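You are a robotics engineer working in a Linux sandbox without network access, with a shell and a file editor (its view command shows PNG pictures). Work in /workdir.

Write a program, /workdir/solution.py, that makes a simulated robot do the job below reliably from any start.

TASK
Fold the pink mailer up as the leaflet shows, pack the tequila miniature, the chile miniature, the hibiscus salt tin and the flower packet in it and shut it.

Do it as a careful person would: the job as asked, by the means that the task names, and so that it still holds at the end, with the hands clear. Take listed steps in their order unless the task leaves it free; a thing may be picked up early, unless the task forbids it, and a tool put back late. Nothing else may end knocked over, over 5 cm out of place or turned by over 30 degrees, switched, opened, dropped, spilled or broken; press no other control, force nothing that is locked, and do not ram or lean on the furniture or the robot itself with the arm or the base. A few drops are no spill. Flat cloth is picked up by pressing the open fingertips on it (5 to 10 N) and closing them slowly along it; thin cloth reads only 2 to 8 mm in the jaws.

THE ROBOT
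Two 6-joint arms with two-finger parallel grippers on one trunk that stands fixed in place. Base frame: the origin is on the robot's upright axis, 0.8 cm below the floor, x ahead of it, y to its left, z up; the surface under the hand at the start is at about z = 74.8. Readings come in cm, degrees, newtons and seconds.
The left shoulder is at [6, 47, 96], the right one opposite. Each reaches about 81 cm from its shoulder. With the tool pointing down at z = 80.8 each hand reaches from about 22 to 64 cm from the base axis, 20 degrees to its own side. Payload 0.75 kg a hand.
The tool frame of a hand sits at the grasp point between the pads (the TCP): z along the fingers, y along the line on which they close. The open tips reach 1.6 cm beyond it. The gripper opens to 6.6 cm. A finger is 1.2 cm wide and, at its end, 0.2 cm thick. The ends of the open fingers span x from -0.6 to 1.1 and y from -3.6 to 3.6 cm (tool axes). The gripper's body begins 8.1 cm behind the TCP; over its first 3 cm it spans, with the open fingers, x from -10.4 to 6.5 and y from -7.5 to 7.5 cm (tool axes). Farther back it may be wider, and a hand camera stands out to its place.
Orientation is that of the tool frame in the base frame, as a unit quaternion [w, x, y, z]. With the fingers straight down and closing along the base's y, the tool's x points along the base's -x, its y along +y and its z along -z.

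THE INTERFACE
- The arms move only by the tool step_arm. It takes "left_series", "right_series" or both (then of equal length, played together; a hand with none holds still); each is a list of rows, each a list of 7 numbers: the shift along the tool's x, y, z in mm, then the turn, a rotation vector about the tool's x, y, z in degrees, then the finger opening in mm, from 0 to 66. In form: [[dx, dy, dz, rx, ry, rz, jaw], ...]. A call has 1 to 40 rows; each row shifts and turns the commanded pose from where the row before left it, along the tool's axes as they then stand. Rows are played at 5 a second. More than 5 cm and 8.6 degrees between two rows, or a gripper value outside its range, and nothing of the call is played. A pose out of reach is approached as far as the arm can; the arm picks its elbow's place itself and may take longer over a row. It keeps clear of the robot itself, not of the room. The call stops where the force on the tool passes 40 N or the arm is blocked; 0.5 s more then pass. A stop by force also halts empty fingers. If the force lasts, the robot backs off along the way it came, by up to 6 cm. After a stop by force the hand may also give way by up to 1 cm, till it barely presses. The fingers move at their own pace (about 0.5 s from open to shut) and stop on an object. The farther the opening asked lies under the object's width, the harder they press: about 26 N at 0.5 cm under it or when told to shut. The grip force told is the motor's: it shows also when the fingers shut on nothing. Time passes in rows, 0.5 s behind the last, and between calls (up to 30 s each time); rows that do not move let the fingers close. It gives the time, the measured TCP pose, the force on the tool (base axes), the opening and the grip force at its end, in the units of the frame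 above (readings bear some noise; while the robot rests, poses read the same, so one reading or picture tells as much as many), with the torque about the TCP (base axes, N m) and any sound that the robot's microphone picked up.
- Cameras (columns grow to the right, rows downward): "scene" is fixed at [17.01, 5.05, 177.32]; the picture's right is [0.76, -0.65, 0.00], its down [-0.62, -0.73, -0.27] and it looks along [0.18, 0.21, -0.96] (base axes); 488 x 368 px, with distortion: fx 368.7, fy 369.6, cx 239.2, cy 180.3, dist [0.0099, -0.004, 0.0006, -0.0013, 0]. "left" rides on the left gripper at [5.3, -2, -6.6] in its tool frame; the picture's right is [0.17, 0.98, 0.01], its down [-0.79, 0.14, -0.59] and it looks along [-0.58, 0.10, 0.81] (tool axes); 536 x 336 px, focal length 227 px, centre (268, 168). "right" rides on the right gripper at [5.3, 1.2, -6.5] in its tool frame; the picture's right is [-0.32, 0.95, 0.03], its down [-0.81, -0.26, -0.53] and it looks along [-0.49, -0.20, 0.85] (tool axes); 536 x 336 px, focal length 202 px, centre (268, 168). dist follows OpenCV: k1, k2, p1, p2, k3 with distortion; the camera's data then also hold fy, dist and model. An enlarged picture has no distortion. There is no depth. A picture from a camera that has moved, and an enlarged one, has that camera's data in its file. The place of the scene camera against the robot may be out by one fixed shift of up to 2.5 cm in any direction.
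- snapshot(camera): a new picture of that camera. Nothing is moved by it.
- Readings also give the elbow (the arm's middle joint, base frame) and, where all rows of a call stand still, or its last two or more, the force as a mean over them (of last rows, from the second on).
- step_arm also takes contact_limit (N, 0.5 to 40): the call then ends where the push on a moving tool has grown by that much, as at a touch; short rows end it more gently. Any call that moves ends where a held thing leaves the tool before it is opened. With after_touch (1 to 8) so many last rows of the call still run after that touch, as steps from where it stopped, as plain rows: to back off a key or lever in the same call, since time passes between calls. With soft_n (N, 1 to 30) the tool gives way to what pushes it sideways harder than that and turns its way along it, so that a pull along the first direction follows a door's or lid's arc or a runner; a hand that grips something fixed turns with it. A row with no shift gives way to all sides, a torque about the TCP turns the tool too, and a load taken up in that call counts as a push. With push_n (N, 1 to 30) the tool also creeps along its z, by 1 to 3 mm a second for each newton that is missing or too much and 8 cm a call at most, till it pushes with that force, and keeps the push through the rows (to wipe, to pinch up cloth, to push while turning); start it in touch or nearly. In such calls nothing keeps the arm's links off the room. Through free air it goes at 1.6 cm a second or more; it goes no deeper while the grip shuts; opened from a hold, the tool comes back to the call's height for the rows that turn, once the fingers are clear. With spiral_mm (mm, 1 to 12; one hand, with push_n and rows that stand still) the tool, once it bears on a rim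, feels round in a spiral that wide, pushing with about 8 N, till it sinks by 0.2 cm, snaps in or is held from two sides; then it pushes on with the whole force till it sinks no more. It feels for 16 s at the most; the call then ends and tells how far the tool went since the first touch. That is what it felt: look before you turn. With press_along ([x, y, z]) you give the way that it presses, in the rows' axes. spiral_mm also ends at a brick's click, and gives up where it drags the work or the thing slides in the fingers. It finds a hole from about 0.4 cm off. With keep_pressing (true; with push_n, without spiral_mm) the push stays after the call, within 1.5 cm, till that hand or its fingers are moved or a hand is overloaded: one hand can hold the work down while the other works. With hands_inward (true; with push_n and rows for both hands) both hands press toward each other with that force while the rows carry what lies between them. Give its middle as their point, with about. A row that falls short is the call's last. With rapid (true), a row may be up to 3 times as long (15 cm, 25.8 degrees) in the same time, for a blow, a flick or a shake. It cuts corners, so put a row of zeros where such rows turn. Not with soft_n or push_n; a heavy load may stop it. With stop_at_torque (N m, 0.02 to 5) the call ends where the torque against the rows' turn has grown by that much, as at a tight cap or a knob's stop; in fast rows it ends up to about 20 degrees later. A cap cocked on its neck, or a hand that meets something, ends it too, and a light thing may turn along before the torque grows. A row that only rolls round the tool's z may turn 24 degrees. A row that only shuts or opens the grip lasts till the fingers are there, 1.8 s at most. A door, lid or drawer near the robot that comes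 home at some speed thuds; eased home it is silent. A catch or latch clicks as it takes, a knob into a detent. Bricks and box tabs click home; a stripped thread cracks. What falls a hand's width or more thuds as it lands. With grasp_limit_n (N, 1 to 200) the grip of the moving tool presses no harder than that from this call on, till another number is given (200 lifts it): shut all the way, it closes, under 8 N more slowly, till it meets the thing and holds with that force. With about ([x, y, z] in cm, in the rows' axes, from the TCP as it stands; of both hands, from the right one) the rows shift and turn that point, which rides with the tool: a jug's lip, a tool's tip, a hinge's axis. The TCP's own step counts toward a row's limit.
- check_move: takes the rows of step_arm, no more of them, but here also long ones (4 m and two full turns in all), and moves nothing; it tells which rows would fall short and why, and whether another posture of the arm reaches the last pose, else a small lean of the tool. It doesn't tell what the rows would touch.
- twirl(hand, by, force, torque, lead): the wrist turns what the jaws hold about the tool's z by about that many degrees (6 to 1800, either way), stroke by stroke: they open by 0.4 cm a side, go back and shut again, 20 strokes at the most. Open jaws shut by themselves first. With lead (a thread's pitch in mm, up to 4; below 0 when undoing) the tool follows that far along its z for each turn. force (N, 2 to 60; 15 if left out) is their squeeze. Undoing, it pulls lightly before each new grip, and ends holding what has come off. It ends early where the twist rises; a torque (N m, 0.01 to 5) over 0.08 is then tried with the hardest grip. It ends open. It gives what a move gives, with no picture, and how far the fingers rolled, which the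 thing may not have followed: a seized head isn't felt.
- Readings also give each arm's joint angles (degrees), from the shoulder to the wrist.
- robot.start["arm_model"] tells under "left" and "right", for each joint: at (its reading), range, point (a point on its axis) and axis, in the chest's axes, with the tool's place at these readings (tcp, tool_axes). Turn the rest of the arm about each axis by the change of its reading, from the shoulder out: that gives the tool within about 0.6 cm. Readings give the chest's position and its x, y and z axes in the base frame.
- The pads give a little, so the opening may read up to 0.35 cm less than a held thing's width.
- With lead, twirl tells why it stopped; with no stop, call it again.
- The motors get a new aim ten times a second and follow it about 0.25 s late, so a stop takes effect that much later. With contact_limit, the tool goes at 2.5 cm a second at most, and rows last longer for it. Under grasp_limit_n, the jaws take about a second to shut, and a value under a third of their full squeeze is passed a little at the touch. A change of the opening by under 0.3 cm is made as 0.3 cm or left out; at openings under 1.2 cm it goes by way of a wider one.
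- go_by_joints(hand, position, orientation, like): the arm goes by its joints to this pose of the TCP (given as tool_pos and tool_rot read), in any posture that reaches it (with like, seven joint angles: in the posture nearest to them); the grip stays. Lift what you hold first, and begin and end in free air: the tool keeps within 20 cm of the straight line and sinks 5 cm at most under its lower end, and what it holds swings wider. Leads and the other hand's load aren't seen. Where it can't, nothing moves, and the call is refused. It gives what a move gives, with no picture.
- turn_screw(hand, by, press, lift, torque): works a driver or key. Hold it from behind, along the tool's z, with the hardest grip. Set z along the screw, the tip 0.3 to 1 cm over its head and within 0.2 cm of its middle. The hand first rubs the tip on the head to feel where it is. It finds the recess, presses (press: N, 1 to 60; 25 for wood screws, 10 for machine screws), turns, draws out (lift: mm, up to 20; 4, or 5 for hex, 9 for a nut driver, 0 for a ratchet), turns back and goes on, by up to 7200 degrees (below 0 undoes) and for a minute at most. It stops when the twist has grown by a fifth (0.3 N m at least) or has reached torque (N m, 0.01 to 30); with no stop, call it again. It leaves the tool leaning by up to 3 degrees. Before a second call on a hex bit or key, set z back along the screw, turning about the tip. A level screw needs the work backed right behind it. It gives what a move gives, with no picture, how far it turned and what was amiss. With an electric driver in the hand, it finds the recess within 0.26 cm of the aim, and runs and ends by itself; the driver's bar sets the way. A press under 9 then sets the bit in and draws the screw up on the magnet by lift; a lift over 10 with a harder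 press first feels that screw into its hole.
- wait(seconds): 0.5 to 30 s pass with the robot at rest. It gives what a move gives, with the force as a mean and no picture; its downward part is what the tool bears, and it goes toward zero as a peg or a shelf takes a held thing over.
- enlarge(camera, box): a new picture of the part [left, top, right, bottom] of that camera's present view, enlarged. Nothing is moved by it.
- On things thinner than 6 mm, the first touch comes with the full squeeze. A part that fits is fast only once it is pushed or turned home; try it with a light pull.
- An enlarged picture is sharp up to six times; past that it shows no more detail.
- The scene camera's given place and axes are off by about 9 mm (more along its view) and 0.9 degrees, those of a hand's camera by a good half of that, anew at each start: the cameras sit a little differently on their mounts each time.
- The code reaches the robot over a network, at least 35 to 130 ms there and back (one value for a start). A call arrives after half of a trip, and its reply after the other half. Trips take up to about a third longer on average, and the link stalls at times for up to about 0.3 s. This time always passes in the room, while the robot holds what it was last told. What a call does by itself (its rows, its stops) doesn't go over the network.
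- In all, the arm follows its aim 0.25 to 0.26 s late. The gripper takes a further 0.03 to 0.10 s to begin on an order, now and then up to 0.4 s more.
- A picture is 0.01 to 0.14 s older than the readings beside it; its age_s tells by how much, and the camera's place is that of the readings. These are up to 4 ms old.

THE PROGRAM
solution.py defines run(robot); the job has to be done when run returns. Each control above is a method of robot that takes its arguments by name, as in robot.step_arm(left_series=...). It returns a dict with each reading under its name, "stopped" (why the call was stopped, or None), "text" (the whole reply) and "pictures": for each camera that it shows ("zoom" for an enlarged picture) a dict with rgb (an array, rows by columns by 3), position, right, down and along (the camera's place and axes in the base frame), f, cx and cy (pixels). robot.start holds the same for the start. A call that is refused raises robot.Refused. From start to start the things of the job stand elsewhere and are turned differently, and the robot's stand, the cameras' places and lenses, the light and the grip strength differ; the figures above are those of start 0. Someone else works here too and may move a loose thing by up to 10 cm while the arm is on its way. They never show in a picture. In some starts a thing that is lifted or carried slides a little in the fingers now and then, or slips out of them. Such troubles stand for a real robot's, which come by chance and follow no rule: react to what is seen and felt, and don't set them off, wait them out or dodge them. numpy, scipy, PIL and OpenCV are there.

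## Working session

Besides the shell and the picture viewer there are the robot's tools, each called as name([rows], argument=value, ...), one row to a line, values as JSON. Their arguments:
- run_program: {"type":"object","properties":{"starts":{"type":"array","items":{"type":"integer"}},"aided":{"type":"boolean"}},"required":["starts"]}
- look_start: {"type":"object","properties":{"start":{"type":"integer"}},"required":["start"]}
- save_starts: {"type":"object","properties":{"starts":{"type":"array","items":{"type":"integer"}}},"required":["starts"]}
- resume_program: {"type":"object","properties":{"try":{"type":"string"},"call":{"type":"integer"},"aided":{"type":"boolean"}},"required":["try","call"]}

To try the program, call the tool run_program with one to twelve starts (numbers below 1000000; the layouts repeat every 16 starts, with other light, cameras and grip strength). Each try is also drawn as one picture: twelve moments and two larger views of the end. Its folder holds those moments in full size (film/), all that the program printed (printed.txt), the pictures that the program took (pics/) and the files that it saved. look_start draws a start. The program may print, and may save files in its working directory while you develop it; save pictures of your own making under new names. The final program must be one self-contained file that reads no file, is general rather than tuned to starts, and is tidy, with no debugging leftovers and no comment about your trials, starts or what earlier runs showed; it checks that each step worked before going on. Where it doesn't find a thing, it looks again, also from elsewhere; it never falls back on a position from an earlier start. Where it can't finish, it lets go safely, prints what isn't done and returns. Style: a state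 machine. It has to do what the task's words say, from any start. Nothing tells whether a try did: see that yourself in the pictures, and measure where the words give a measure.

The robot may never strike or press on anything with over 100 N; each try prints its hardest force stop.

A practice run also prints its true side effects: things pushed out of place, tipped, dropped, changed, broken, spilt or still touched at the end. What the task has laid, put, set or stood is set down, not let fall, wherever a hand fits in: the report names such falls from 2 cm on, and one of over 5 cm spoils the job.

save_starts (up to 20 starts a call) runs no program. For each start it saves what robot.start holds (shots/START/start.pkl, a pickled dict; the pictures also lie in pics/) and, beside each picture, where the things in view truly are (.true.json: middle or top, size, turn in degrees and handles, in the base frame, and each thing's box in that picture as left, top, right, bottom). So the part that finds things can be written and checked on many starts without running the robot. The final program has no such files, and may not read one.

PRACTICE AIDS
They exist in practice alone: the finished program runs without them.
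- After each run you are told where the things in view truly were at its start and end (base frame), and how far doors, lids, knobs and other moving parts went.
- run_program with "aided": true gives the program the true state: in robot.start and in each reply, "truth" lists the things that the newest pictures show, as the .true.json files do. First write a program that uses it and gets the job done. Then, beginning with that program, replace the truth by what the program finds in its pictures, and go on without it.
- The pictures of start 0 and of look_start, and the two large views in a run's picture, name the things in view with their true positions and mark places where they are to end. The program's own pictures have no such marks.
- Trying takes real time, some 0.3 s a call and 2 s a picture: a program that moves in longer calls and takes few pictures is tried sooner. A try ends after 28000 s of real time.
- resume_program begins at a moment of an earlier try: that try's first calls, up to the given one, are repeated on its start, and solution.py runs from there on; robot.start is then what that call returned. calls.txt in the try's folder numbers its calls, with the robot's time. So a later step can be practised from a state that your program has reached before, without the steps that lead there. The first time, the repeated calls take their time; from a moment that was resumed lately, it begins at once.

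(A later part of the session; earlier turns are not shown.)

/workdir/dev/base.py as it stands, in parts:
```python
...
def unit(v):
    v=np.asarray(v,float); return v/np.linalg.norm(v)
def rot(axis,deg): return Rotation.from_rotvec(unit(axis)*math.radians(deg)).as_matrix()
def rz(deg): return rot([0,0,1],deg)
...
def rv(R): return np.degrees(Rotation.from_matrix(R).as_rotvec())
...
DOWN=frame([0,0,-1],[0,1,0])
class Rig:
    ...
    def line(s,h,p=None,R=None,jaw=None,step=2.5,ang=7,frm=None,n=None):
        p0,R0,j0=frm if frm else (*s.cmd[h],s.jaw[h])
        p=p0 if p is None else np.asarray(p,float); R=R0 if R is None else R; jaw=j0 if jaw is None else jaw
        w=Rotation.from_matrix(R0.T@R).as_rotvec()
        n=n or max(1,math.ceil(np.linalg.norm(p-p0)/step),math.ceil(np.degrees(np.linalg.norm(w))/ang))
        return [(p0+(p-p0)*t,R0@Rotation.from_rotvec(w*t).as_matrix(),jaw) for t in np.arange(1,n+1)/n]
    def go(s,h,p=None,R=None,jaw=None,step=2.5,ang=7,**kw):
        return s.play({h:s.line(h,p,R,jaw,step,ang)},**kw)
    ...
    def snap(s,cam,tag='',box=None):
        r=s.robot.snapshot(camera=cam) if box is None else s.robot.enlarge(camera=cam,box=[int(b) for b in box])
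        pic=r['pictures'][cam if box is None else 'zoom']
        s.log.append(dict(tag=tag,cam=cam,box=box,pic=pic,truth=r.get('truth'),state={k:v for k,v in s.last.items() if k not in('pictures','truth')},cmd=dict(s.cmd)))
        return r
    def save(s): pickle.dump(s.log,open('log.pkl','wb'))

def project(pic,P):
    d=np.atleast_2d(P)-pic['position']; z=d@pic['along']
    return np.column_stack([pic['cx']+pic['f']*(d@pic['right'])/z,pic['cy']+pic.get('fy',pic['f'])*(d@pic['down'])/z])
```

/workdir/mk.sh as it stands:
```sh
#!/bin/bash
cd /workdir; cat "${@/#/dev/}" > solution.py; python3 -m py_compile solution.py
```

```bash
cd /workdir; cat > sheet.py <<'EOF'
#!/usr/bin/env python3
# usage: sheet.py RUNDIR|last[-n] indices(a:b,c) cols width
import sys,glob,pickle,cv2,numpy as np
def rundir(a):
    if a.startswith('last'): return sorted(glob.glob('/workdir/runs/*'))[-1+int(a[4:] or 0)]
    return glob.glob(f'/workdir/runs/{int(a):03d}_*')[0]
if __name__=='__main__':
    d=rundir(sys.argv[1]); L=pickle.load(open(d+'/log.pkl','rb'))
    idx=[]
    for s in sys.argv[2].split(','):
        if ':' in s: idx+=list(range(len(L)))[slice(*[int(x) if x else None for x in s.split(':')])]
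        elif s.lstrip('-').isdigit(): idx.append(int(s)%len(L))
        else: idx+=[i for i,e in enumerate(L) if s in e['tag']+' '+e['cam']]
    cols=int(sys.argv[3]); w=int(sys.argv[4]); h=int(w*.72)
    ims=[]
    for i in idx:
        im=L[i]['pic']['rgb'][...,::-1]; im=(255*(im/255.)**.75).astype(np.uint8)
        k=min(w/im.shape[1],h/im.shape[0]); im=cv2.resize(im,None,fx=k,fy=k,interpolation=cv2.INTER_AREA if k<1 else cv2.INTER_CUBIC)
        o=np.zeros((h,w,3),np.uint8); o[:im.shape[0],:im.shape[1]]=im[:h,:w]
        cv2.putText(o,f"{i} {L[i]['cam'][0]} {L[i]['tag']}",(3,13),0,.45,(0,255,255),1); ims.append(o)
    while len(ims)%cols: ims.append(ims[0]*0)
    cv2.imwrite(sys.argv[5] if len(sys.argv)>5 else '/workdir/v/a.png',np.vstack([np.hstack(ims[r:r+cols]) for r in range(0,len(ims),cols)]))
    print(d,len(L))
EOF
chmod +x sheet.py; ./sheet.py last 1,11:21 3 520
```

```text
/workdir/runs/003_start1 25
```

View /workdir/v/a.png

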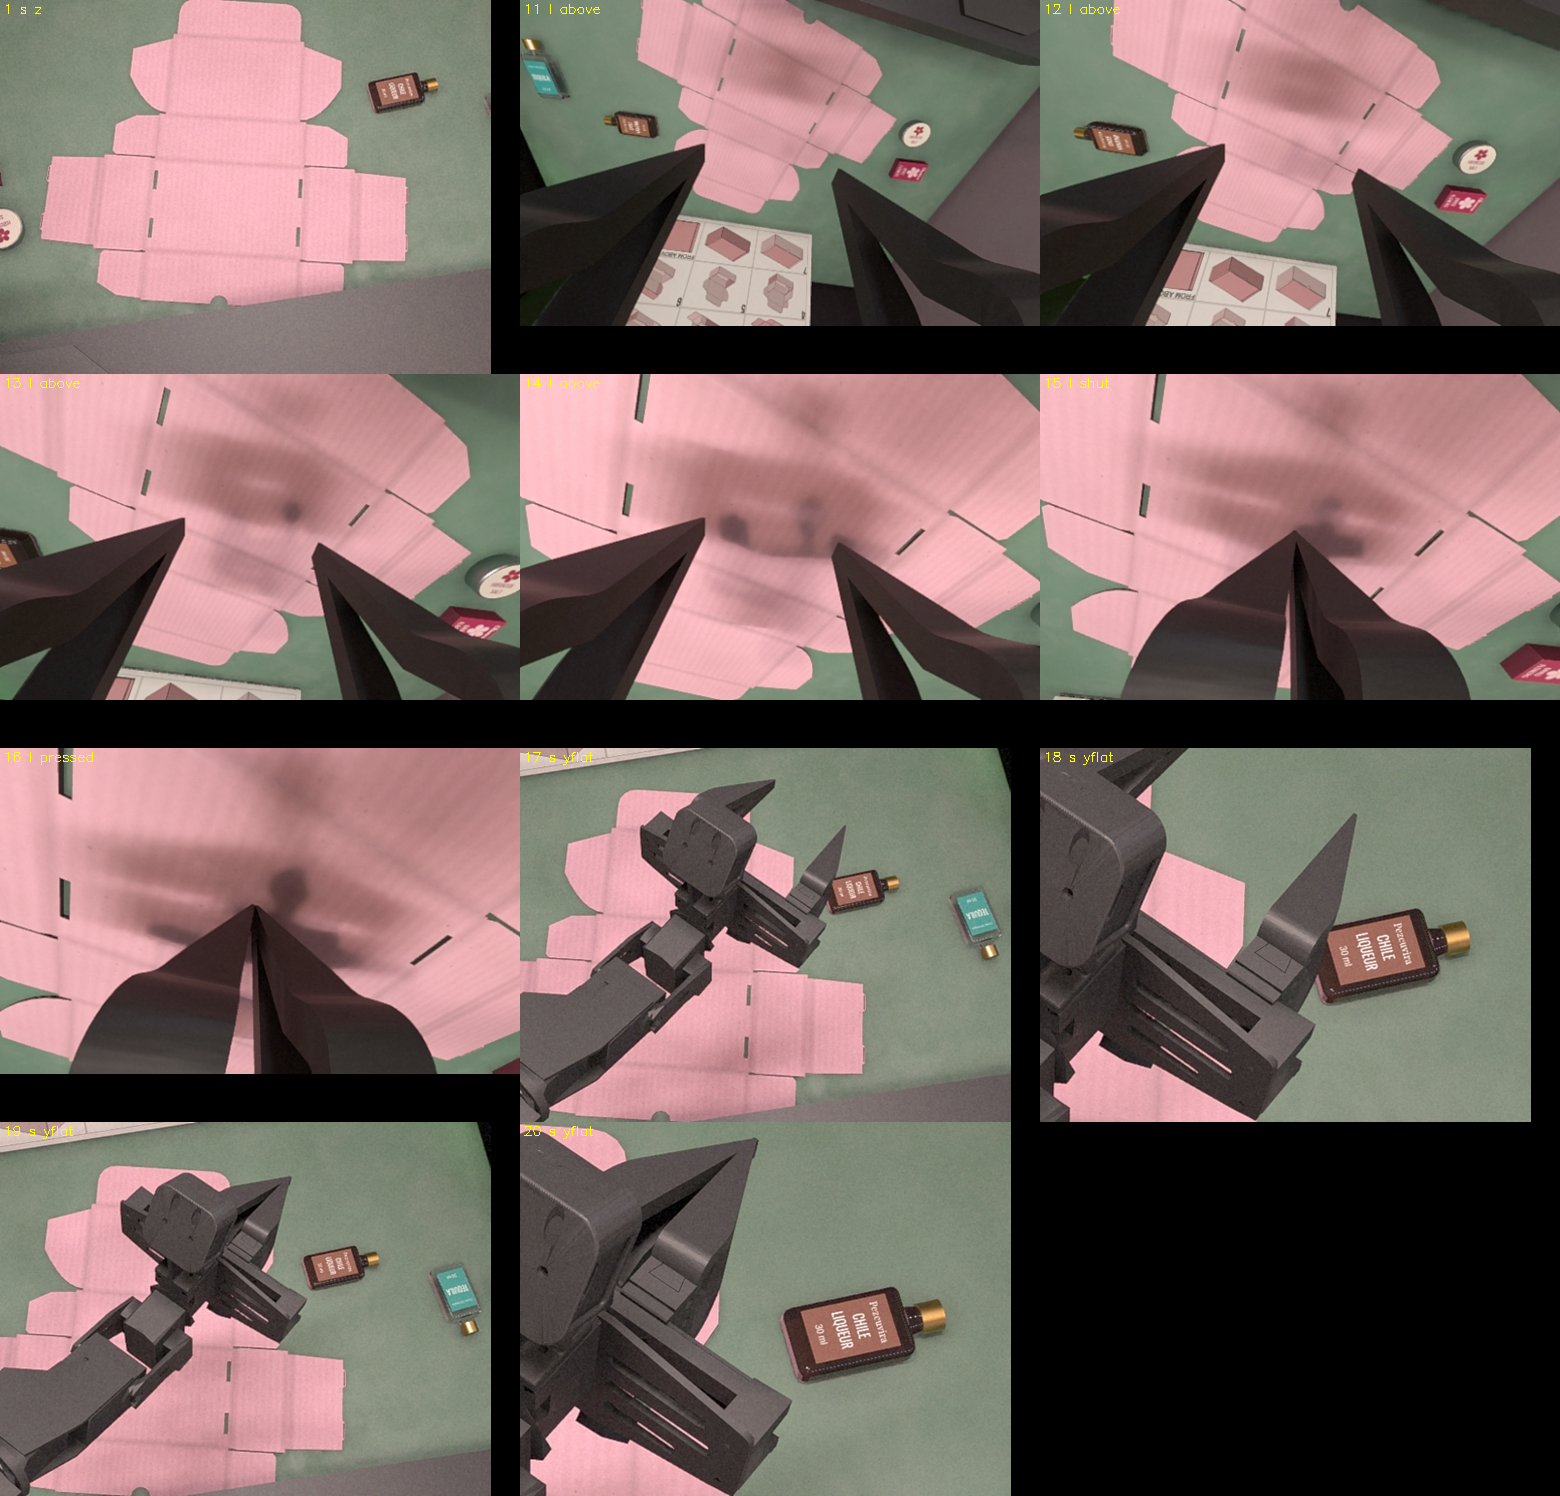

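```bash
cd /workdir; cat > dev/rect.py <<'EOF'
import sys; sys.path.insert(0,'dev')
from base import *
L=pickle.load(open('runs/003_start1/log.pkl','rb'))
S=32
us=np.arange(-25,25,1/S); vs=np.arange(31,-14,-1/S)
U,V=np.meshgrid(us,vs); P=np.stack([U,V,0*U],-1).reshape(-1,3)@rz(-102).T+[30.9,24.3,75.3]
acc=np.zeros((*U.shape,3)); W=np.zeros(U.shape)
for e in L[1:11]:
    pic=e['pic']; uv=project(pic,P).reshape(*U.shape,2).astype(np.float32)-.5
    print(e['box'],pic['f'],pic['cx'],pic['cy'],pic['along'],pic['rgb'].shape,list(pic))
    im=cv2.remap(pic['rgb'],uv[...,0],uv[...,1],cv2.INTER_CUBIC)
    h,w=pic['rgb'].shape[:2]
    m=((uv[...,0]>2)&(uv[...,0]<w-3)&(uv[...,1]>2)&(uv[...,1]<h-3))*(pic['f']/1000)**6
    acc+=im*m[...,None]; W+=m
im=(acc/np.maximum(W,1e-9)[...,None]).astype(np.uint8)[...,::-1].copy()
cv2.imwrite('v/rect_raw.png',im)
for u in range(-25,25,5): cv2.line(im,((u+25)*S,0),((u+25)*S,im.shape[0]),(255,255,0),1); cv2.putText(im,str(u),((u+25)*S,12),0,.5,(0,255,255))
for v in range(-10,31,5): cv2.line(im,(0,(31-v)*S),(im.shape[1],(31-v)*S),(255,255,0),1); cv2.putText(im,str(v),(0,(31-v)*S),0,.5,(0,255,255))
cv2.imwrite('v/a.png',im)
EOF
python3 dev/rect.py; ./sheet.py last 21:25 2 700 v/b.png
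```

```text
[np.float64(114.16713437402996), np.float64(99.82116248987751), np.float64(374.16713437402996), np.float64(295.8211624898775)] 773.8 265.2 163.9 [ 0.291  -0.0489 -0.9555] (372, 488, 3) ['position', 'right', 'down', 'along', 'f', 'cx', 'cy', 'age_s', 'rgb']
[np.float64(129.16713437402996), np.float64(107.82116248987751), np.float64(219.16713437402996), np.float64(175.8211624898775)] 2236.2 686.3 424.3 [ 0.291  -0.0489 -0.9555] (372, 488, 3) ['position', 'right', 'down', 'along', 'f', 'cx', 'cy', 'age_s', 'rgb']
[np.float64(129.16713437402996), np.float64(163.8211624898775), np.float64(219.16713437402996), np.float64(231.8211624898775)] 2236.2 686.3 120.7 [ 0.291  -0.0489 -0.9555] (372, 488, 3) ['position', 'right', 'down', 'along', 'f', 'cx', 'cy', 'age_s', 'rgb']
[np.float64(129.16713437402996), np.float64(219.8211624898775), np.float64(219.16713437402996), np.float64(287.8211624898775)] 2236.2 685.9 -181.9 [ 0.291  -0.0489 -0.9555] (372, 488, 3) ['position', 'right', 'down', 'along', 'f', 'cx', 'cy', 'age_s', 'rgb']
[np.float64(199.16713437402996), np.float64(107.82116248987751), np.float64(289.16713437402996), np.float64(175.8211624898775)] 2225.9 306.1 423.4 [ 0.291  -0.0489 -0.9555] (372, 488, 3) ['position', 'right', 'down', 'along', 'f', 'cx', 'cy', 'age_s', 'rgb']
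[np.float64(199.16713437402996), np.float64(163.8211624898775), np.float64(289.16713437402996), np.float64(231.8211624898775)] 2225.9 306.1 121.0 [ 0.291  -0.0489 -0.9555] (372, 488, 3) ['position', 'right', 'down', 'along', 'f', 'cx', 'cy', 'age_s', 'rgb']
[np.float64(199.16713437402996), np.float64(219.8211624898775), np.float64(289.16713437402996), np.float64(287.8211624898775)] 2230.0 306.2 -181.3 [ 0.291  -0.0489 -0.9555] (372, 488, 3) ['position', 'right', 'down', 'along', 'f', 'cx', 'cy', 'age_s', 'rgb']
[np.float64(269.16713437402996), np.float64(107.82116248987751), np.float64(359.16713437402996), np.float64(175.8211624898775)] 2232.1 -73.5 424.0 [ 0.291  -0.0489 -0.9555] (372, 488, 3) ['position', 'right', 'down', 'along', 'f', 'cx', 'cy', 'age_s', 'rgb']
[np.float64(269.16713437402996), np.float64(163.8211624898775), np.float64(359.16713437402996), np.float64(231.8211624898775)] 2232.1 -73.5 120.9 [ 0.291  -0.0489 -0.9555] (372, 488, 3) ['position', 'right', 'down', 'along', 'f', 'cx', 'cy', 'age_s', 'rgb']
[np.float64(269.16713437402996), np.float64(219.8211624898775), np.float64(359.16713437402996), np.float64(287.8211624898775)] 2234.2 -73.5 -181.8 [ 0.291  -0.0489 -0.9555] (372, 488, 3) ['position', 'right', 'down', 'along', 'f', 'cx', 'cy', 'age_s', 'rgb']
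/workdir/runs/003_start1 25
```

View /workdir/v/a.png

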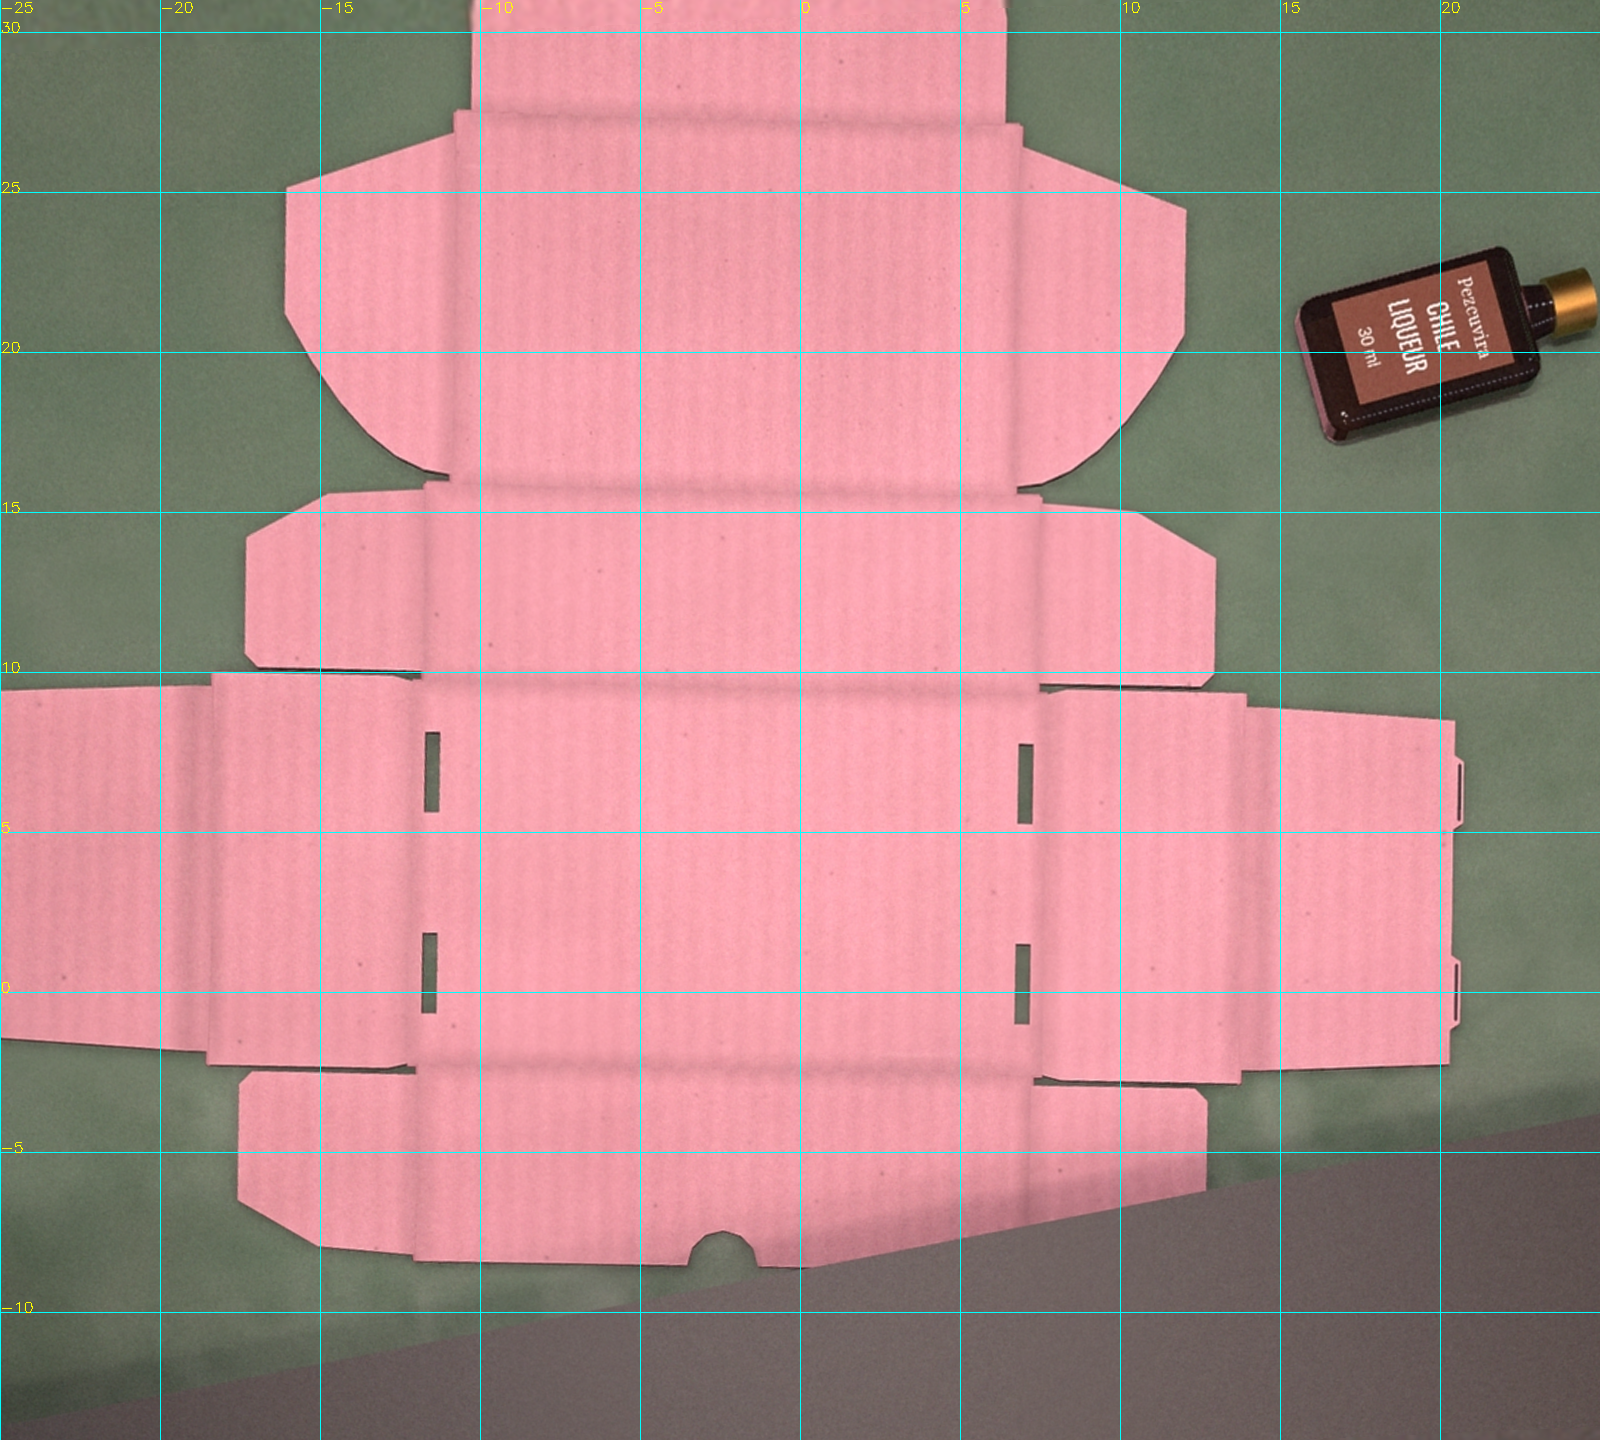

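View /workdir/v/b.png

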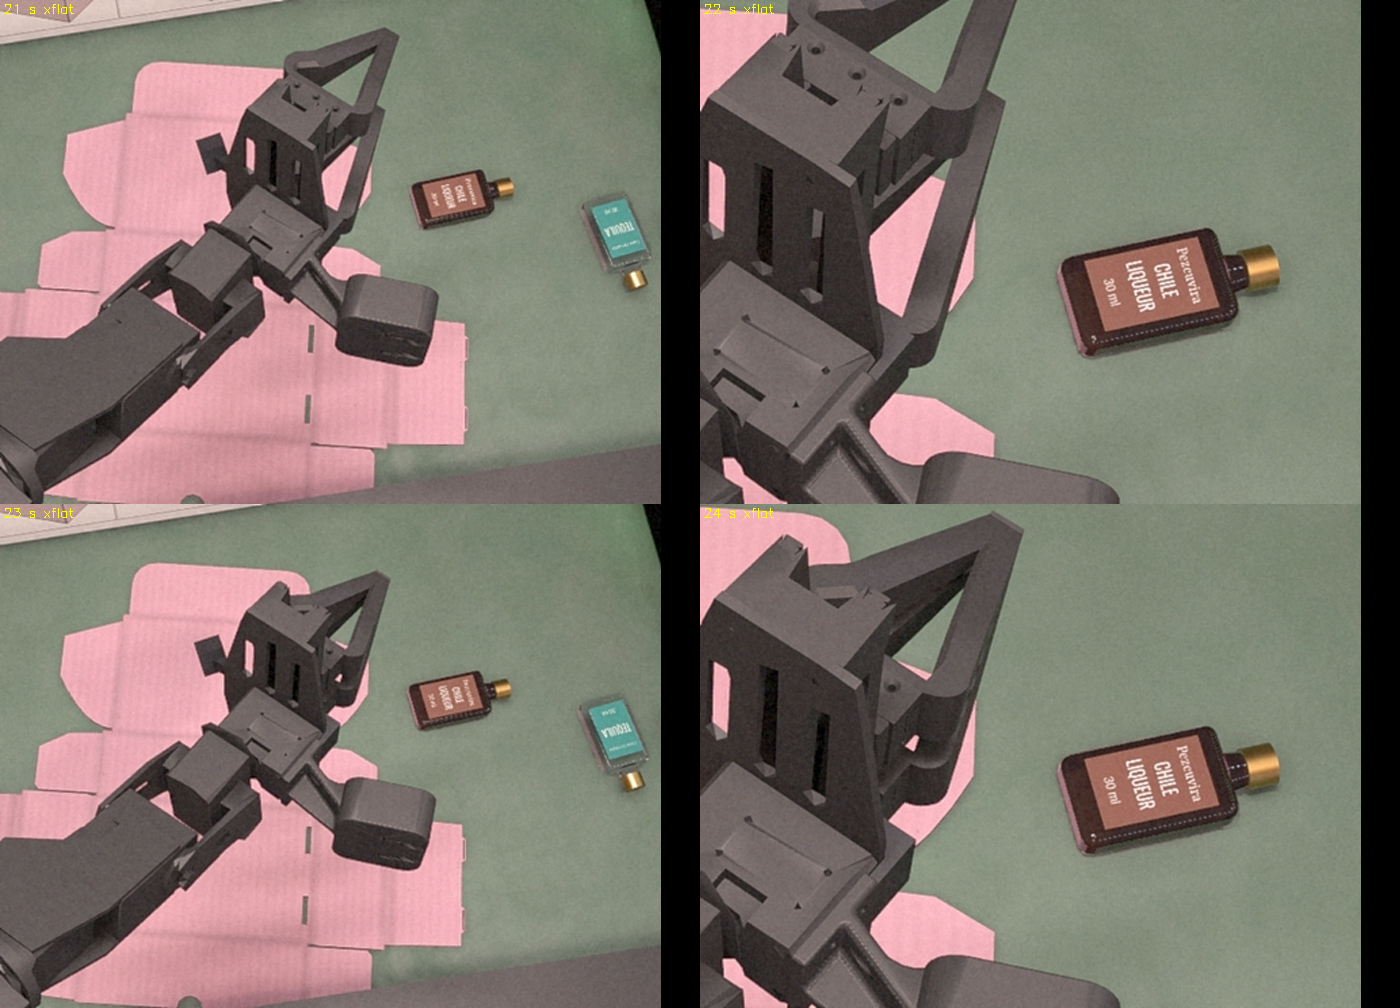

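```bash
cd /workdir; cat > dev/rect2.py <<'EOF'
import sys; sys.path.insert(0,'dev')
from base import *
L=pickle.load(open('runs/003_start1/log.pkl','rb'))
S=40
us=np.arange(-25,25,1/S); vs=np.arange(31,-14,-1/S)
U,V=np.meshgrid(us,vs); P=(np.stack([U,V,0*U],-1).reshape(-1,3)@rz(-1.08).T+[727/32-25,31-878.2/32,0])@rz(-102).T+[30.9,24.3,75.3]
acc=np.zeros((*U.shape,3)); W=np.zeros(U.shape)
for e in L[0:11]:
    pic=e['pic']; uv=project(pic,P).reshape(*U.shape,2).astype(np.float32)-.5
    im=cv2.remap(pic['rgb'],uv[...,0],uv[...,1],cv2.INTER_CUBIC)
    h,w=pic['rgb'].shape[:2]
    m=((uv[...,0]>2)&(uv[...,0]<w-3)&(uv[...,1]>2)&(uv[...,1]<h-3))*(pic['f']/1000)**6
    acc+=im*m[...,None]; W+=m
im=(acc/np.maximum(W,1e-9)[...,None])
m=(cv2.GaussianBlur(im[...,0],(0,0),.7)>165).astype(np.uint8)
cs,hi=cv2.findContours(m,cv2.RETR_CCOMP,cv2.CHAIN_APPROX_NONE)
for c in cs:
    if cv2.contourArea(c)>1200:
        a=cv2.approxPolyDP(c,2.2,True)[:,0]
        if abs(us[a[0,0]])<20: print(' '.join(f'({us[x]:.2f},{vs[y]:.2f})' for x,y in a)); print()
EOF
python3 dev/rect2.py
```

```text
(9.07,-1.85) (9.52,-1.90) (9.50,-4.37) (9.05,-4.35)

(-9.48,-1.85) (-9.03,-1.87) (-9.00,-4.32) (-9.08,-4.40) (-9.50,-4.35)

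(9.05,4.40) (9.50,4.35) (9.45,1.88) (9.02,1.93)

(-9.50,4.43) (-9.05,4.38) (-9.08,1.90) (-9.53,1.93)
```

```bash
cd /workdir; sed -i 's/^m=(cv2.GaussianBlur.*/m=((cv2.GaussianBlur(im[...,0],(0,0),.7)>165)\&(im[...,0]>1.3*im[...,1])\&(abs(U)<23.2)).astype(np.uint8)/; s/if abs(us\[a\[0,0\]\])<20: /if cv2.contourArea(c)>1e5: /' dev/rect2.py; python3 dev/rect2.py
```

```text
(-23.15,4.10) (-23.13,3.65) (-23.10,4.05) (-23.05,4.10) (-22.98,4.03) (-22.95,2.48) (-22.98,2.33) (-23.10,2.33) (-23.15,3.48) (-23.13,2.20) (-22.85,2.00) (-22.83,-1.92) (-23.13,-2.17) (-23.08,-2.80) (-23.08,-2.27) (-22.98,-2.22) (-22.93,-2.35) (-22.93,-3.97) (-23.08,-3.97) (-23.08,-2.87) (-23.13,-3.70) (-23.08,-4.10) (-22.80,-4.32) (-22.75,-5.37) (-16.23,-5.67) (-16.10,-6.12) (-10.48,-6.10) (-9.95,-5.95) (-9.60,-6.07) (-9.60,-6.27) (-9.68,-6.32) (-14.73,-6.30) (-15.10,-6.70) (-15.08,-10.32) (-12.58,-11.72) (-9.65,-11.90) (-9.55,-12.10) (-1.05,-12.07) (-0.93,-11.60) (-0.43,-11.10) (0.10,-10.97) (0.65,-11.15) (1.07,-11.57) (1.22,-12.05) (2.90,-12.07) (9.50,-10.62) (9.60,-10.50) (9.65,-10.57) (10.27,-10.50) (15.10,-9.45) (15.12,-6.70) (14.77,-6.32) (9.72,-6.30) (9.65,-6.12) (9.70,-6.02) (10.02,-5.95) (10.60,-6.10) (11.55,-6.10) (11.65,-6.02) (11.90,-6.10) (16.12,-6.10) (16.15,-5.70) (16.27,-5.65) (22.55,-5.37) (22.65,-5.32) (22.65,-4.32) (22.95,-4.00) (22.92,-2.20) (22.67,-1.97) (22.62,-1.60) (22.62,1.83) (22.92,2.23) (22.90,2.33) (22.82,2.23) (22.75,2.30) (22.75,3.98) (22.82,4.03) (22.87,3.93) (22.87,4.10) (22.65,4.30) (22.65,5.28) (22.47,5.38) (16.17,5.65) (16.12,6.00) (15.90,6.10) (10.45,6.10) (9.97,5.95) (9.62,6.05) (9.67,6.30) (14.70,6.30) (15.05,6.65) (15.07,10.03) (15.05,10.25) (12.57,11.68) (9.65,11.90) (9.62,12.05) (9.47,12.18) (8.80,12.23) (8.85,12.45) (9.60,12.55) (10.20,12.83) (11.37,13.65) (12.17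,14.53) (13.20,15.98) (13.95,17.28) (13.95,20.98) (13.82,21.20) (8.77,23.08) (8.77,23.65) (8.62,23.75) (8.22,23.80) (8.22,27.00) (8.15,27.63) (8.00,28.03) (7.35,28.80) (7.10,28.98) (6.37,29.23) (4.12,29.33) (3.90,29.25) (2.85,29.33) (-0.00,29.28) (-1.20,29.38) (-1.65,29.25) (-2.73,29.35) (-2.95,29.23) (-3.50,29.35) (-5.33,29.28) (-6.05,29.30) (-6.28,29.40) (-7.23,29.08) (-7.60,28.70) (-7.83,28.68) (-8.33,27.93) (-8.38,27.28) (-8.48,27.15) (-8.45,23.90) (-8.98,23.78) (-8.98,23.18) (-13.85,21.45) (-14.18,21.25) (-14.13,17.33) (-13.28,15.90) (-12.45,14.75) (-11.43,13.65) (-10.40,12.93) (-9.75,12.63) (-8.95,12.50) (-8.90,12.28) (-9.58,12.25) (-9.75,11.98) (-12.63,11.80) (-15.05,10.50) (-15.23,10.23) (-15.23,7.03) (-15.18,6.73) (-14.80,6.35) (-9.70,6.33) (-9.65,6.10) (-10.00,5.98) (-10.78,6.15) (-16.23,6.13) (-16.23,5.75) (-16.30,5.70) (-22.68,5.45) (-22.88,5.33) (-22.85,4.38)
```

```bash
cd /workdir; cat > dev/model.py <<'EOF'

HALF=[(0,-10.97),(.55,-11.12),(.97,-11.55),(1.12,-12.08),(9.6,-12.08),(9.6,-11.9),(12.58,-11.72),(15.1,-10.3),(15.1,-6.7),(14.72,-6.3),(14.72,-6.1),
 (16.15,-6.1),(16.15,-5.68),(22.7,-5.37),(22.7,-4.32),(23,-4.08),(23,-2.2),(22.7,-1.95),(22.7,1.95),(23,2.2),(23,4.08),(22.7,4.32),(22.7,5.37),(16.15,5.68),(16.15,6.1),
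 (14.72,6.1),(14.72,6.3),(15.1,6.7),(15.1,10.3),(12.58,11.72),(9.6,11.9),(9.6,12.18),(8.85,12.18),(8.85,12.45),(9.65,12.58),(10.3,12.87),(11.38,13.63),(12.3,14.62),(13.22,15.92),(14.02,17.27),(14.02,21.15),
 (8.85,23.05),(8.85,23.7),(8.33,23.7),(8.33,27),(8.15,27.9),(7.6,28.6),(7.1,28.95),(6.2,29.2)]
OUTLINE=np.array(HALF+[(-u,v) for u,v in HALF[:0:-1]])
SLOTS=[np.array([(u-.23,v-1.25),(u-.23,v+1.25),(u+.23,v+1.25),(u+.23,v-1.25)]) for u in(-9.27,9.27) for v in(-3.13,3.13)]
def edge_points(loops,step=.5):
    P,N=[],[]
    for L in loops:
        for a,b in zip(L,np.roll(L,-1,0)):
            l=np.linalg.norm(b-a)
            if l<.55: continue
            n=max(1,int(l/step)); d=(b-a)/l
            for t in (np.arange(n)+.5)/n: P.append([*(a+(b-a)*t),0]); N.append([d[1],-d[0],0])
    return np.array(P),np.array(N)
EDGE_P,EDGE_N=edge_points([OUTLINE]+SLOTS)
def T4(p,R):
    T=np.eye(4); T[:3,:3]=R; T[:3,3]=p; return T
def tf(T,P): return np.asarray(P,float)@T[:3,:3].T+T[:3,3]
inv=np.linalg.inv
def cam_pose(pic):
    u,_,v=np.linalg.svd(np.column_stack([pic['right'],pic['down'],pic['along']])); return T4(pic['position'],u@v)
def pix(pic,C):
    z=np.maximum(C[:,2],1e-3); x,y=C[:,0]/z,C[:,1]/z
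    if 'dist' in pic:
        k1,k2,p1,p2,k3=pic['dist']; r=np.minimum(x*x+y*y,2); k=1+r*(k1+r*(k2+r*k3))
        x,y=x*k+2*p1*x*y+p2*(r+2*x*x),y*k+p1*(r+2*y*y)+2*p2*x*y
    return np.column_stack([pic['cx']-.5+pic['f']*x,pic['cy']-.5+pic.get('fy',pic['f'])*y])
def sample(im,uv):
    uv=uv.astype(np.float32); return cv2.remap(im,uv[...,0],uv[...,1],cv2.INTER_LINEAR,borderMode=cv2.BORDER_REPLICATE)
def twist(x): return T4(x[:3],Rotation.from_rotvec(np.radians(x[3:6])).as_matrix())
def fit_flat(pic,T,ranges=(30,20,12,7,4,3)):
    """T: blank -> camera"""
    from scipy.optimize import least_squares
    im=cv2.GaussianBlur(pic['rgb'].astype(np.float32),(0,0),.7); h,w=im.shape[:2]
    red=im[...,0]-im[...,1]
    for rg in ranges:
        C=tf(T,EDGE_P); a=pix(pic,C); t=pix(pic,tf(T,EDGE_P+.05*np.cross([0,0,1],EDGE_N)))-a; o=pix(pic,tf(T,EDGE_P+.05*EDGE_N))-a
        n=np.column_stack([t[:,1],-t[:,0]]); n/=np.linalg.norm(n,axis=1)[:,None]+1e-9; n*=np.sign((n*o).sum(1))[:,None]
        s=np.arange(-rg-3,rg+3.1,.5); uv=a[:,None]+s[None,:,None]*n[:,None]
        v=sample(red,uv); G=sample(im[...,1],uv)
        g=(v[:,4:-8]-v[:,8:-4])*(v[:,12:]<8)*(v[:,:-12]>20)*(G[:,12:]>30)*((uv[:,6:-6]>2)&(uv[:,6:-6]<[w-3,h-3])).all(-1)
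        k=np.argmax(g*np.exp(-(s[6:-6]/rg)**2*.5),1); i=np.arange(len(k)); ok=(g[i,k]>10)&(C[:,2]>3)
        win=np.clip(k[:,None]+np.arange(-3,4),0,g.shape[1]-1); gw=np.maximum((v[:,4:-8]-v[:,8:-4])[i[:,None],win],0)**2
        off=(gw*s[6:-6][win]).sum(1)/(gw.sum(1)+1e-9)
        m=(a+off[:,None]*n)[ok]; P=EDGE_P[ok]; nn=n[ok]
        f=lambda x: np.r_[((pix(pic,tf(twist(x)@T,P))-m)*nn).sum(1),x*.02]
        r=least_squares(f,np.zeros(6),loss='cauchy',f_scale=max(.5,rg/6)); T=twist(r.x)@T
    return T,int((abs(r.fun[:-6])<1).sum()),float(np.median(abs(r.fun[:-6]))) if ok.any() else 9

class Chain:
    J=[0,1,3,4,5,6]
    def __init__(s,m,chest_p,chest_R):
        s.at=np.array(m['at'])[s.J]; s.rng=np.array(m['range'])[s.J]
        s.pt=np.array(m['point'])[s.J]@chest_R.T+chest_p; s.ax=np.array([unit(a) for a in np.array(m['axis'])[s.J]])@chest_R.T
        u,_,v=np.linalg.svd(chest_R@np.array(m['tool_axes']).T); s.T0=T4(chest_R@m['tcp']+chest_p,u@v)
        s.K=[np.array([[0,-a[2],a[1]],[a[2],0,-a[0]],[-a[1],a[0],0]]) for a in s.ax]; s.KK=[k@k for k in s.K]
    def fk(s,q):
        R=np.eye(3); p=np.zeros(3); A=[]; P=[]
        for i,d in enumerate(np.radians(q-s.at)):
            A.append(R@s.ax[i]); P.append(R@s.pt[i]+p)
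            R=R@(np.eye(3)+math.sin(d)*s.K[i]+(1-math.cos(d))*s.KK[i]); p=P[-1]-R@s.pt[i]
        return T4(p,R)@s.T0,np.array(A),np.array(P)
    def ik(s,T,q):
        q=np.array(q,float)
        for _ in range(40):
            F,A,P=s.fk(q); e=np.r_[T[:3,3]-F[:3,3],20*np.radians(rv(T[:3,:3]@F[:3,:3].T))]
            if np.linalg.norm(e)<.01: break
            J=np.vstack([np.cross(A,F[:3,3]-P).T,20*A.T])
            q=np.clip(q+np.clip(np.degrees(J.T@np.linalg.solve(J@J.T+np.eye(6)*.5,e)),-20,20),s.rng[:,0],s.rng[:,1])
        return q,float(np.linalg.norm(e))
SH={'left':np.array([6,47,96.]),'right':np.array([6,-47,96.])}
def aim(az,el,roll=0):
    """tool z heads to azimuth az, el degrees under the level; roll 0: bracket on top, jaws level"""
    return rz(az)@rot([0,1,0],el-90)@DOWN@rz(roll)
EOF
cat > dev/e2.py <<'EOF'
def run(robot):
    g=Rig(robot); rng=np.random.default_rng(0)
    B=[t for t in robot.start['truth'] if t['name']=='pink mailer'][0]; c=np.array(B['centre'])
    g.log.append(dict(tag='start',cam='scene',pic=robot.start['pictures']['scene'],start=robot.start))
    park={'left':[28,45,100],'right':[28,-22,105]}
    for h in park: g.go(h,park[h],DOWN)
    for h in ('left','right'):
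        for i in range(22):
            p=c+[rng.uniform(-4,12),rng.uniform(-8,10) if h=='left' else rng.uniform(-18,0),rng.uniform(7,18)]
            d=p-SH[h]; az=math.degrees(math.atan2(d[1],d[0])); r=np.hypot(*d[:2])
            el=rng.uniform(45,90 if r<55 else 58)
            g.go(h,p,aim(az+rng.uniform(-35,35),el,rng.uniform(-70,70))); g.go(h); g.snap(h,str(i))
    g.save()
EOF
./mk.sh base.py model.py e2.py
```

```text
(no output)
```

run_program(starts=[10,6], aided=true)

```text
start 10: the program ran to its end; ended at 145 s after 134 calls; force stops 3, the hardest at 49 N; side effects: kit box is still touched; picture: runs/004_start10/film.png
truly, at the start (base frame, cm): pink mailer middle [30.3, 8.0, 74.7], turned -76.0 degrees; tequila miniature middle [53.4, 36.9, 75.3], turned 51.0 degrees; pink mailer inside top [30.7, 8.1, 74.8], turned -76.0 degrees; chile miniature middle [51.8, -7.4, 75.3], turned -161.0 degrees; hibiscus salt tin middle [52.5, -20.4, 75.4], turned 7.0 degrees; flower packet middle [41.9, 55.5, 75.4], turned -126.0 degrees; pink mailer right front ear middle [24.7, -5.9, 74.7], turned to -0.0 degrees (shut 90.0, open 0.0); pink mailer right outer wall middle [33.4, -4.5, 74.7], turned to -0.0 degrees (shut 90.0, open 0.0); pink mailer right wall top middle [34.2, -7.8, 74.7], turned to 0.0 degrees (shut 90.0, open 0.0); pink mailer right inner wall middle [35.0, -11.0, 74.7], turned to 0.0 degrees (shut 90.0, open 0.0); pink mailer front wall middle [21.6, 5.9, 74.7], turned to 0.0 degrees (shut 90.0, open 0.0); pink mailer right back ear middle [41.8, -1.6, 74.7], turned to 0.0 degrees (shut 90.0, open 0.0); pink mailer left back ear middle [35.9, 21.9, 74.7], turned to 0.0 degrees (shut 90.0, open 0.0); pink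 mailer left lid wing middle [45.0, 22.9, 74.7], turned to 0.0 degrees (shut 90.0, open 0.0); pink mailer left inner wall middle [25.6, 27.1, 74.7], turned to 0.0 degrees (shut 90.0, open 0.0); pink mailer left wall top middle [26.4, 23.8, 74.7], turned to 0.0 degrees (shut 90.0, open 0.0)
truly, at the end (base frame, cm): pink mailer middle [38.2, -5.4, 74.7], turned -61.0 degrees; tequila miniature middle [53.4, 36.9, 75.3], turned 51.0 degrees; chile miniature middle [55.6, -18.1, 75.3], turned -158.0 degrees; hibiscus salt tin middle [54.9, -24.4, 75.5], turned -12.0 degrees; flower packet middle [41.9, 55.5, 75.4], turned -126.0 degrees; pink mailer front wall middle [30.4, -9.7, 74.7], turned to 0.1 degrees (shut 90.0, open 0.0); pink mailer right outer wall middle [44.5, -16.7, 74.7], turned to 0.0 degrees (shut 90.0, open 0.0); pink mailer right front ear middle [36.4, -20.3, 74.7], turned to 0.0 degrees (shut 90.0, open 0.0); pink mailer right wall top middle [46.1, -19.6, 74.7], turned to -0.0 degrees (shut 90.0, open 0.0); pink mailer back wall middle [46.1, -1.1, 74.7], turned to -0.0 degrees (shut 90.0, open 0.0); pink mailer right back ear middle [51.8, -11.7, 74.7], turned to 0.2 degrees (shut 90.0, open 0.0); pink mailer right inner wall middle [47.7, -22.6, 74.7], turned to 0.0 degrees (shut 90.0, open 0.0); pink mailer left front ear middle [24.7, 0.9, 74.7], turned to 0.1 degrees (shut 90.0, open 0.0); pink mailer left outer wall middle [32.0, 5.9, 74.7], turned to 0.1 degrees (shut 90.0, open 0.0); pink mailer left back ear middle [40.1, 9.5, 74.7], turned to 0.1 degrees (shut 90.0, open 0.0); pink mailer left wall top middle [30.4, 8.9, 74.7], turned to 0.0 degrees (shut 90.0, open 0.0)
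truly, parts that move: pink mailer right front ear turns from 90 (shut) to 0 (open) degrees: -0 at the start, -0 to 0.1 on the way, 0 at the end; pink mailer right outer wall turns from 90 (shut) to 0 (open) degrees: -0 at the start, -0 to 0.1 on the way, 0 at the end; pink mailer right wall top turns from 90 (shut) to 0 (open) degrees: 0 at the start, 0 to 0 on the way, -0 at the end; pink mailer right inner wall turns from 90 (shut) to 0 (open) degrees: 0 at the start, 0 to 0 on the way, 0 at the end; pink mailer front wall turns from 90 (shut) to 0 (open) degrees: 0 at the start, 0 to 0.1 on the way, 0.1 at the end; pink mailer right back ear turns from 90 (shut) to 0 (open) degrees: 0 at the start, 0 to 0.2 on the way, 0.2 at the end; pink mailer left back ear turns from 90 (shut) to 0 (open) degrees: 0 at the start, 0 to 0.1 on the way, 0.1 at the end; pink mailer left lid wing turns from 90 (shut) to 0 (open) degrees: 0 at the start, 0 to 0 on the way, 0 at the end
STOP stopped in row 11 (left hand): the force on the tool passed its limit at 40 N (the readings are from after the stop); the commanded pose is now the measured one
STOP stopped in row 8 (left hand): the force on the tool passed its limit at 40 N (the readings are from after the stop); the commanded pose is now the measured one
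STOP stopped in row 11 (left hand): the force on the tool passed its limit at 49 N (the readings are from after the stop) (hand on the other arm); the commanded pose is now the measured one

start 6: the program ran to its end; ended at 156 s after 134 calls; force stops 2, the hardest at 40 N; side effects: kit box right front ear is still touched; picture: runs/004_start6/film.png
truly, at the start (base frame, cm): pink mailer middle [33.6, 8.9, 74.7], turned -71.0 degrees; tequila miniature middle [23.4, -11.4, 75.5], turned 0.0 degrees; pink mailer inside top [34.0, 9.0, 74.9], turned -71.0 degrees; chile miniature middle [33.5, 52.6, 75.5], turned 29.0 degrees; hibiscus salt tin middle [56.0, 29.7, 75.4], turned 24.0 degrees; flower packet middle [50.0, -9.4, 75.5], turned -162.0 degrees; pink mailer right outer wall middle [37.9, -3.3, 74.7], turned to -0.0 degrees (shut 90.0, open 0.0); pink mailer right wall top middle [39.0, -6.5, 74.7], turned to 0.0 degrees (shut 90.0, open 0.0); pink mailer right front ear middle [29.3, -5.5, 74.7], turned to -0.0 degrees (shut 90.0, open 0.0); pink mailer right inner wall middle [40.1, -9.7, 74.7], turned to 0.0 degrees (shut 90.0, open 0.0); pink mailer right back ear middle [45.9, 0.3, 74.7], turned to 0.0 degrees (shut 90.0, open 0.0); pink mailer front wall middle [25.2, 5.9, 74.7], turned to 0.0 degrees (shut 90.0, open 0.0); pink mailer back wall middle [42.1, 11.8, 74.7], turned to -0.0 degrees (shut 90.0, open 0.0); pink mailer right lid wing middle [54.1, 4.4, 74.7], turned to 0.0 degrees (shut 90.0, open 0.0); pink mailer left inner wall middle [27.1, 27.4, 74.7], turned to 0.0 degrees (shut 90.0, open 0.0); pink mailer left back ear middle [37.9, 23.2, 74.7], turned to 0.0 degrees (shut 90.0, open 0.0)
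truly, at the end (base frame, cm): pink mailer middle [36.9, -1.0, 74.8], turned -85.0 degrees; tequila miniature middle [23.1, -12.8, 75.5], turned -8.0 degrees; pink mailer inside top [37.3, -0.9, 75.0], turned -85.0 degrees; chile miniature middle [33.5, 52.6, 75.5], turned 29.0 degrees; hibiscus salt tin middle [56.0, 29.7, 75.4], turned 24.0 degrees; flower packet middle [52.6, -16.4, 75.5], turned -151.0 degrees; pink mailer right front ear middle [29.1, -13.8, 74.8], turned to -1.4 degrees (shut 90.0, open 0.0); pink mailer right wall top middle [38.3, -17.2, 74.8], turned to 0.3 degrees (shut 90.0, open 0.0); pink mailer right outer wall middle [38.0, -13.8, 74.8], turned to -0.1 degrees (shut 90.0, open 0.0); pink mailer right inner wall middle [38.6, -20.5, 74.8], turned to 0.1 degrees (shut 90.0, open 0.0); pink mailer right back ear middle [46.7, -12.3, 74.8], turned to 0.2 degrees (shut 90.0, open 0.0); pink mailer front wall middle [28.0, -1.7, 74.9], turned to -0.3 degrees (shut 90.0, open 0.0); pink mailer back wall middle [45.8, -0.2, 74.8], turned to 0.3 degrees (shut 90.0, open 0.0); pink mailer left back ear middle [44.6, 11.9, 74.7], turned to 0.1 degrees (shut 90.0, open 0.0); pink mailer left outer wall middle [35.7, 11.9, 74.8], turned to 0.0 degrees (shut 90.0, open 0.0); pink mailer left wall top middle [35.5, 15.3, 74.8], turned to 0.0 degrees (shut 90.0, open 0.0)
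truly, parts that move: pink mailer right outer wall turns from 90 (shut) to 0 (open) degrees: -0 at the start, -0.1 to 0.2 on the way, -0.1 at the end; pink mailer right wall top turns from 90 (shut) to 0 (open) degrees: 0 at the start, 0 to 0.3 on the way, 0.3 at the end; pink mailer right front ear turns from 90 (shut) to 0 (open) degrees: -0 at the start, -2.7 to 0.2 on the way, -1.4 at the end; pink mailer right inner wall turns from 90 (shut) to 0 (open) degrees: 0 at the start, 0 to 0.1 on the way, 0.1 at the end; pink mailer right back ear turns from 90 (shut) to 0 (open) degrees: 0 at the start, 0 to 0.2 on the way, 0.2 at the end; pink mailer front wall turns from 90 (shut) to 0 (open) degrees: 0 at the start, -0.5 to 0.1 on the way, -0.3 at the end; pink mailer back wall turns from 90 (shut) to 0 (open) degrees: -0 at the start, -0 to 0.3 on the way, 0.3 at the end; pink mailer right lid wing turns from 90 (shut) to 0 (open) degrees: 0 at the start, 0 to 0.2 on the way, 0.2 at the end
STOP stopped in row 11 (left hand): the force on the tool passed its limit at 40 N (the readings are from after the stop); the commanded pose is now the measured one
STOP stopped in row 8 (left hand): the force on the tool passed its limit at 40 N (the readings are from after the stop); the commanded pose is now the measured one
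```

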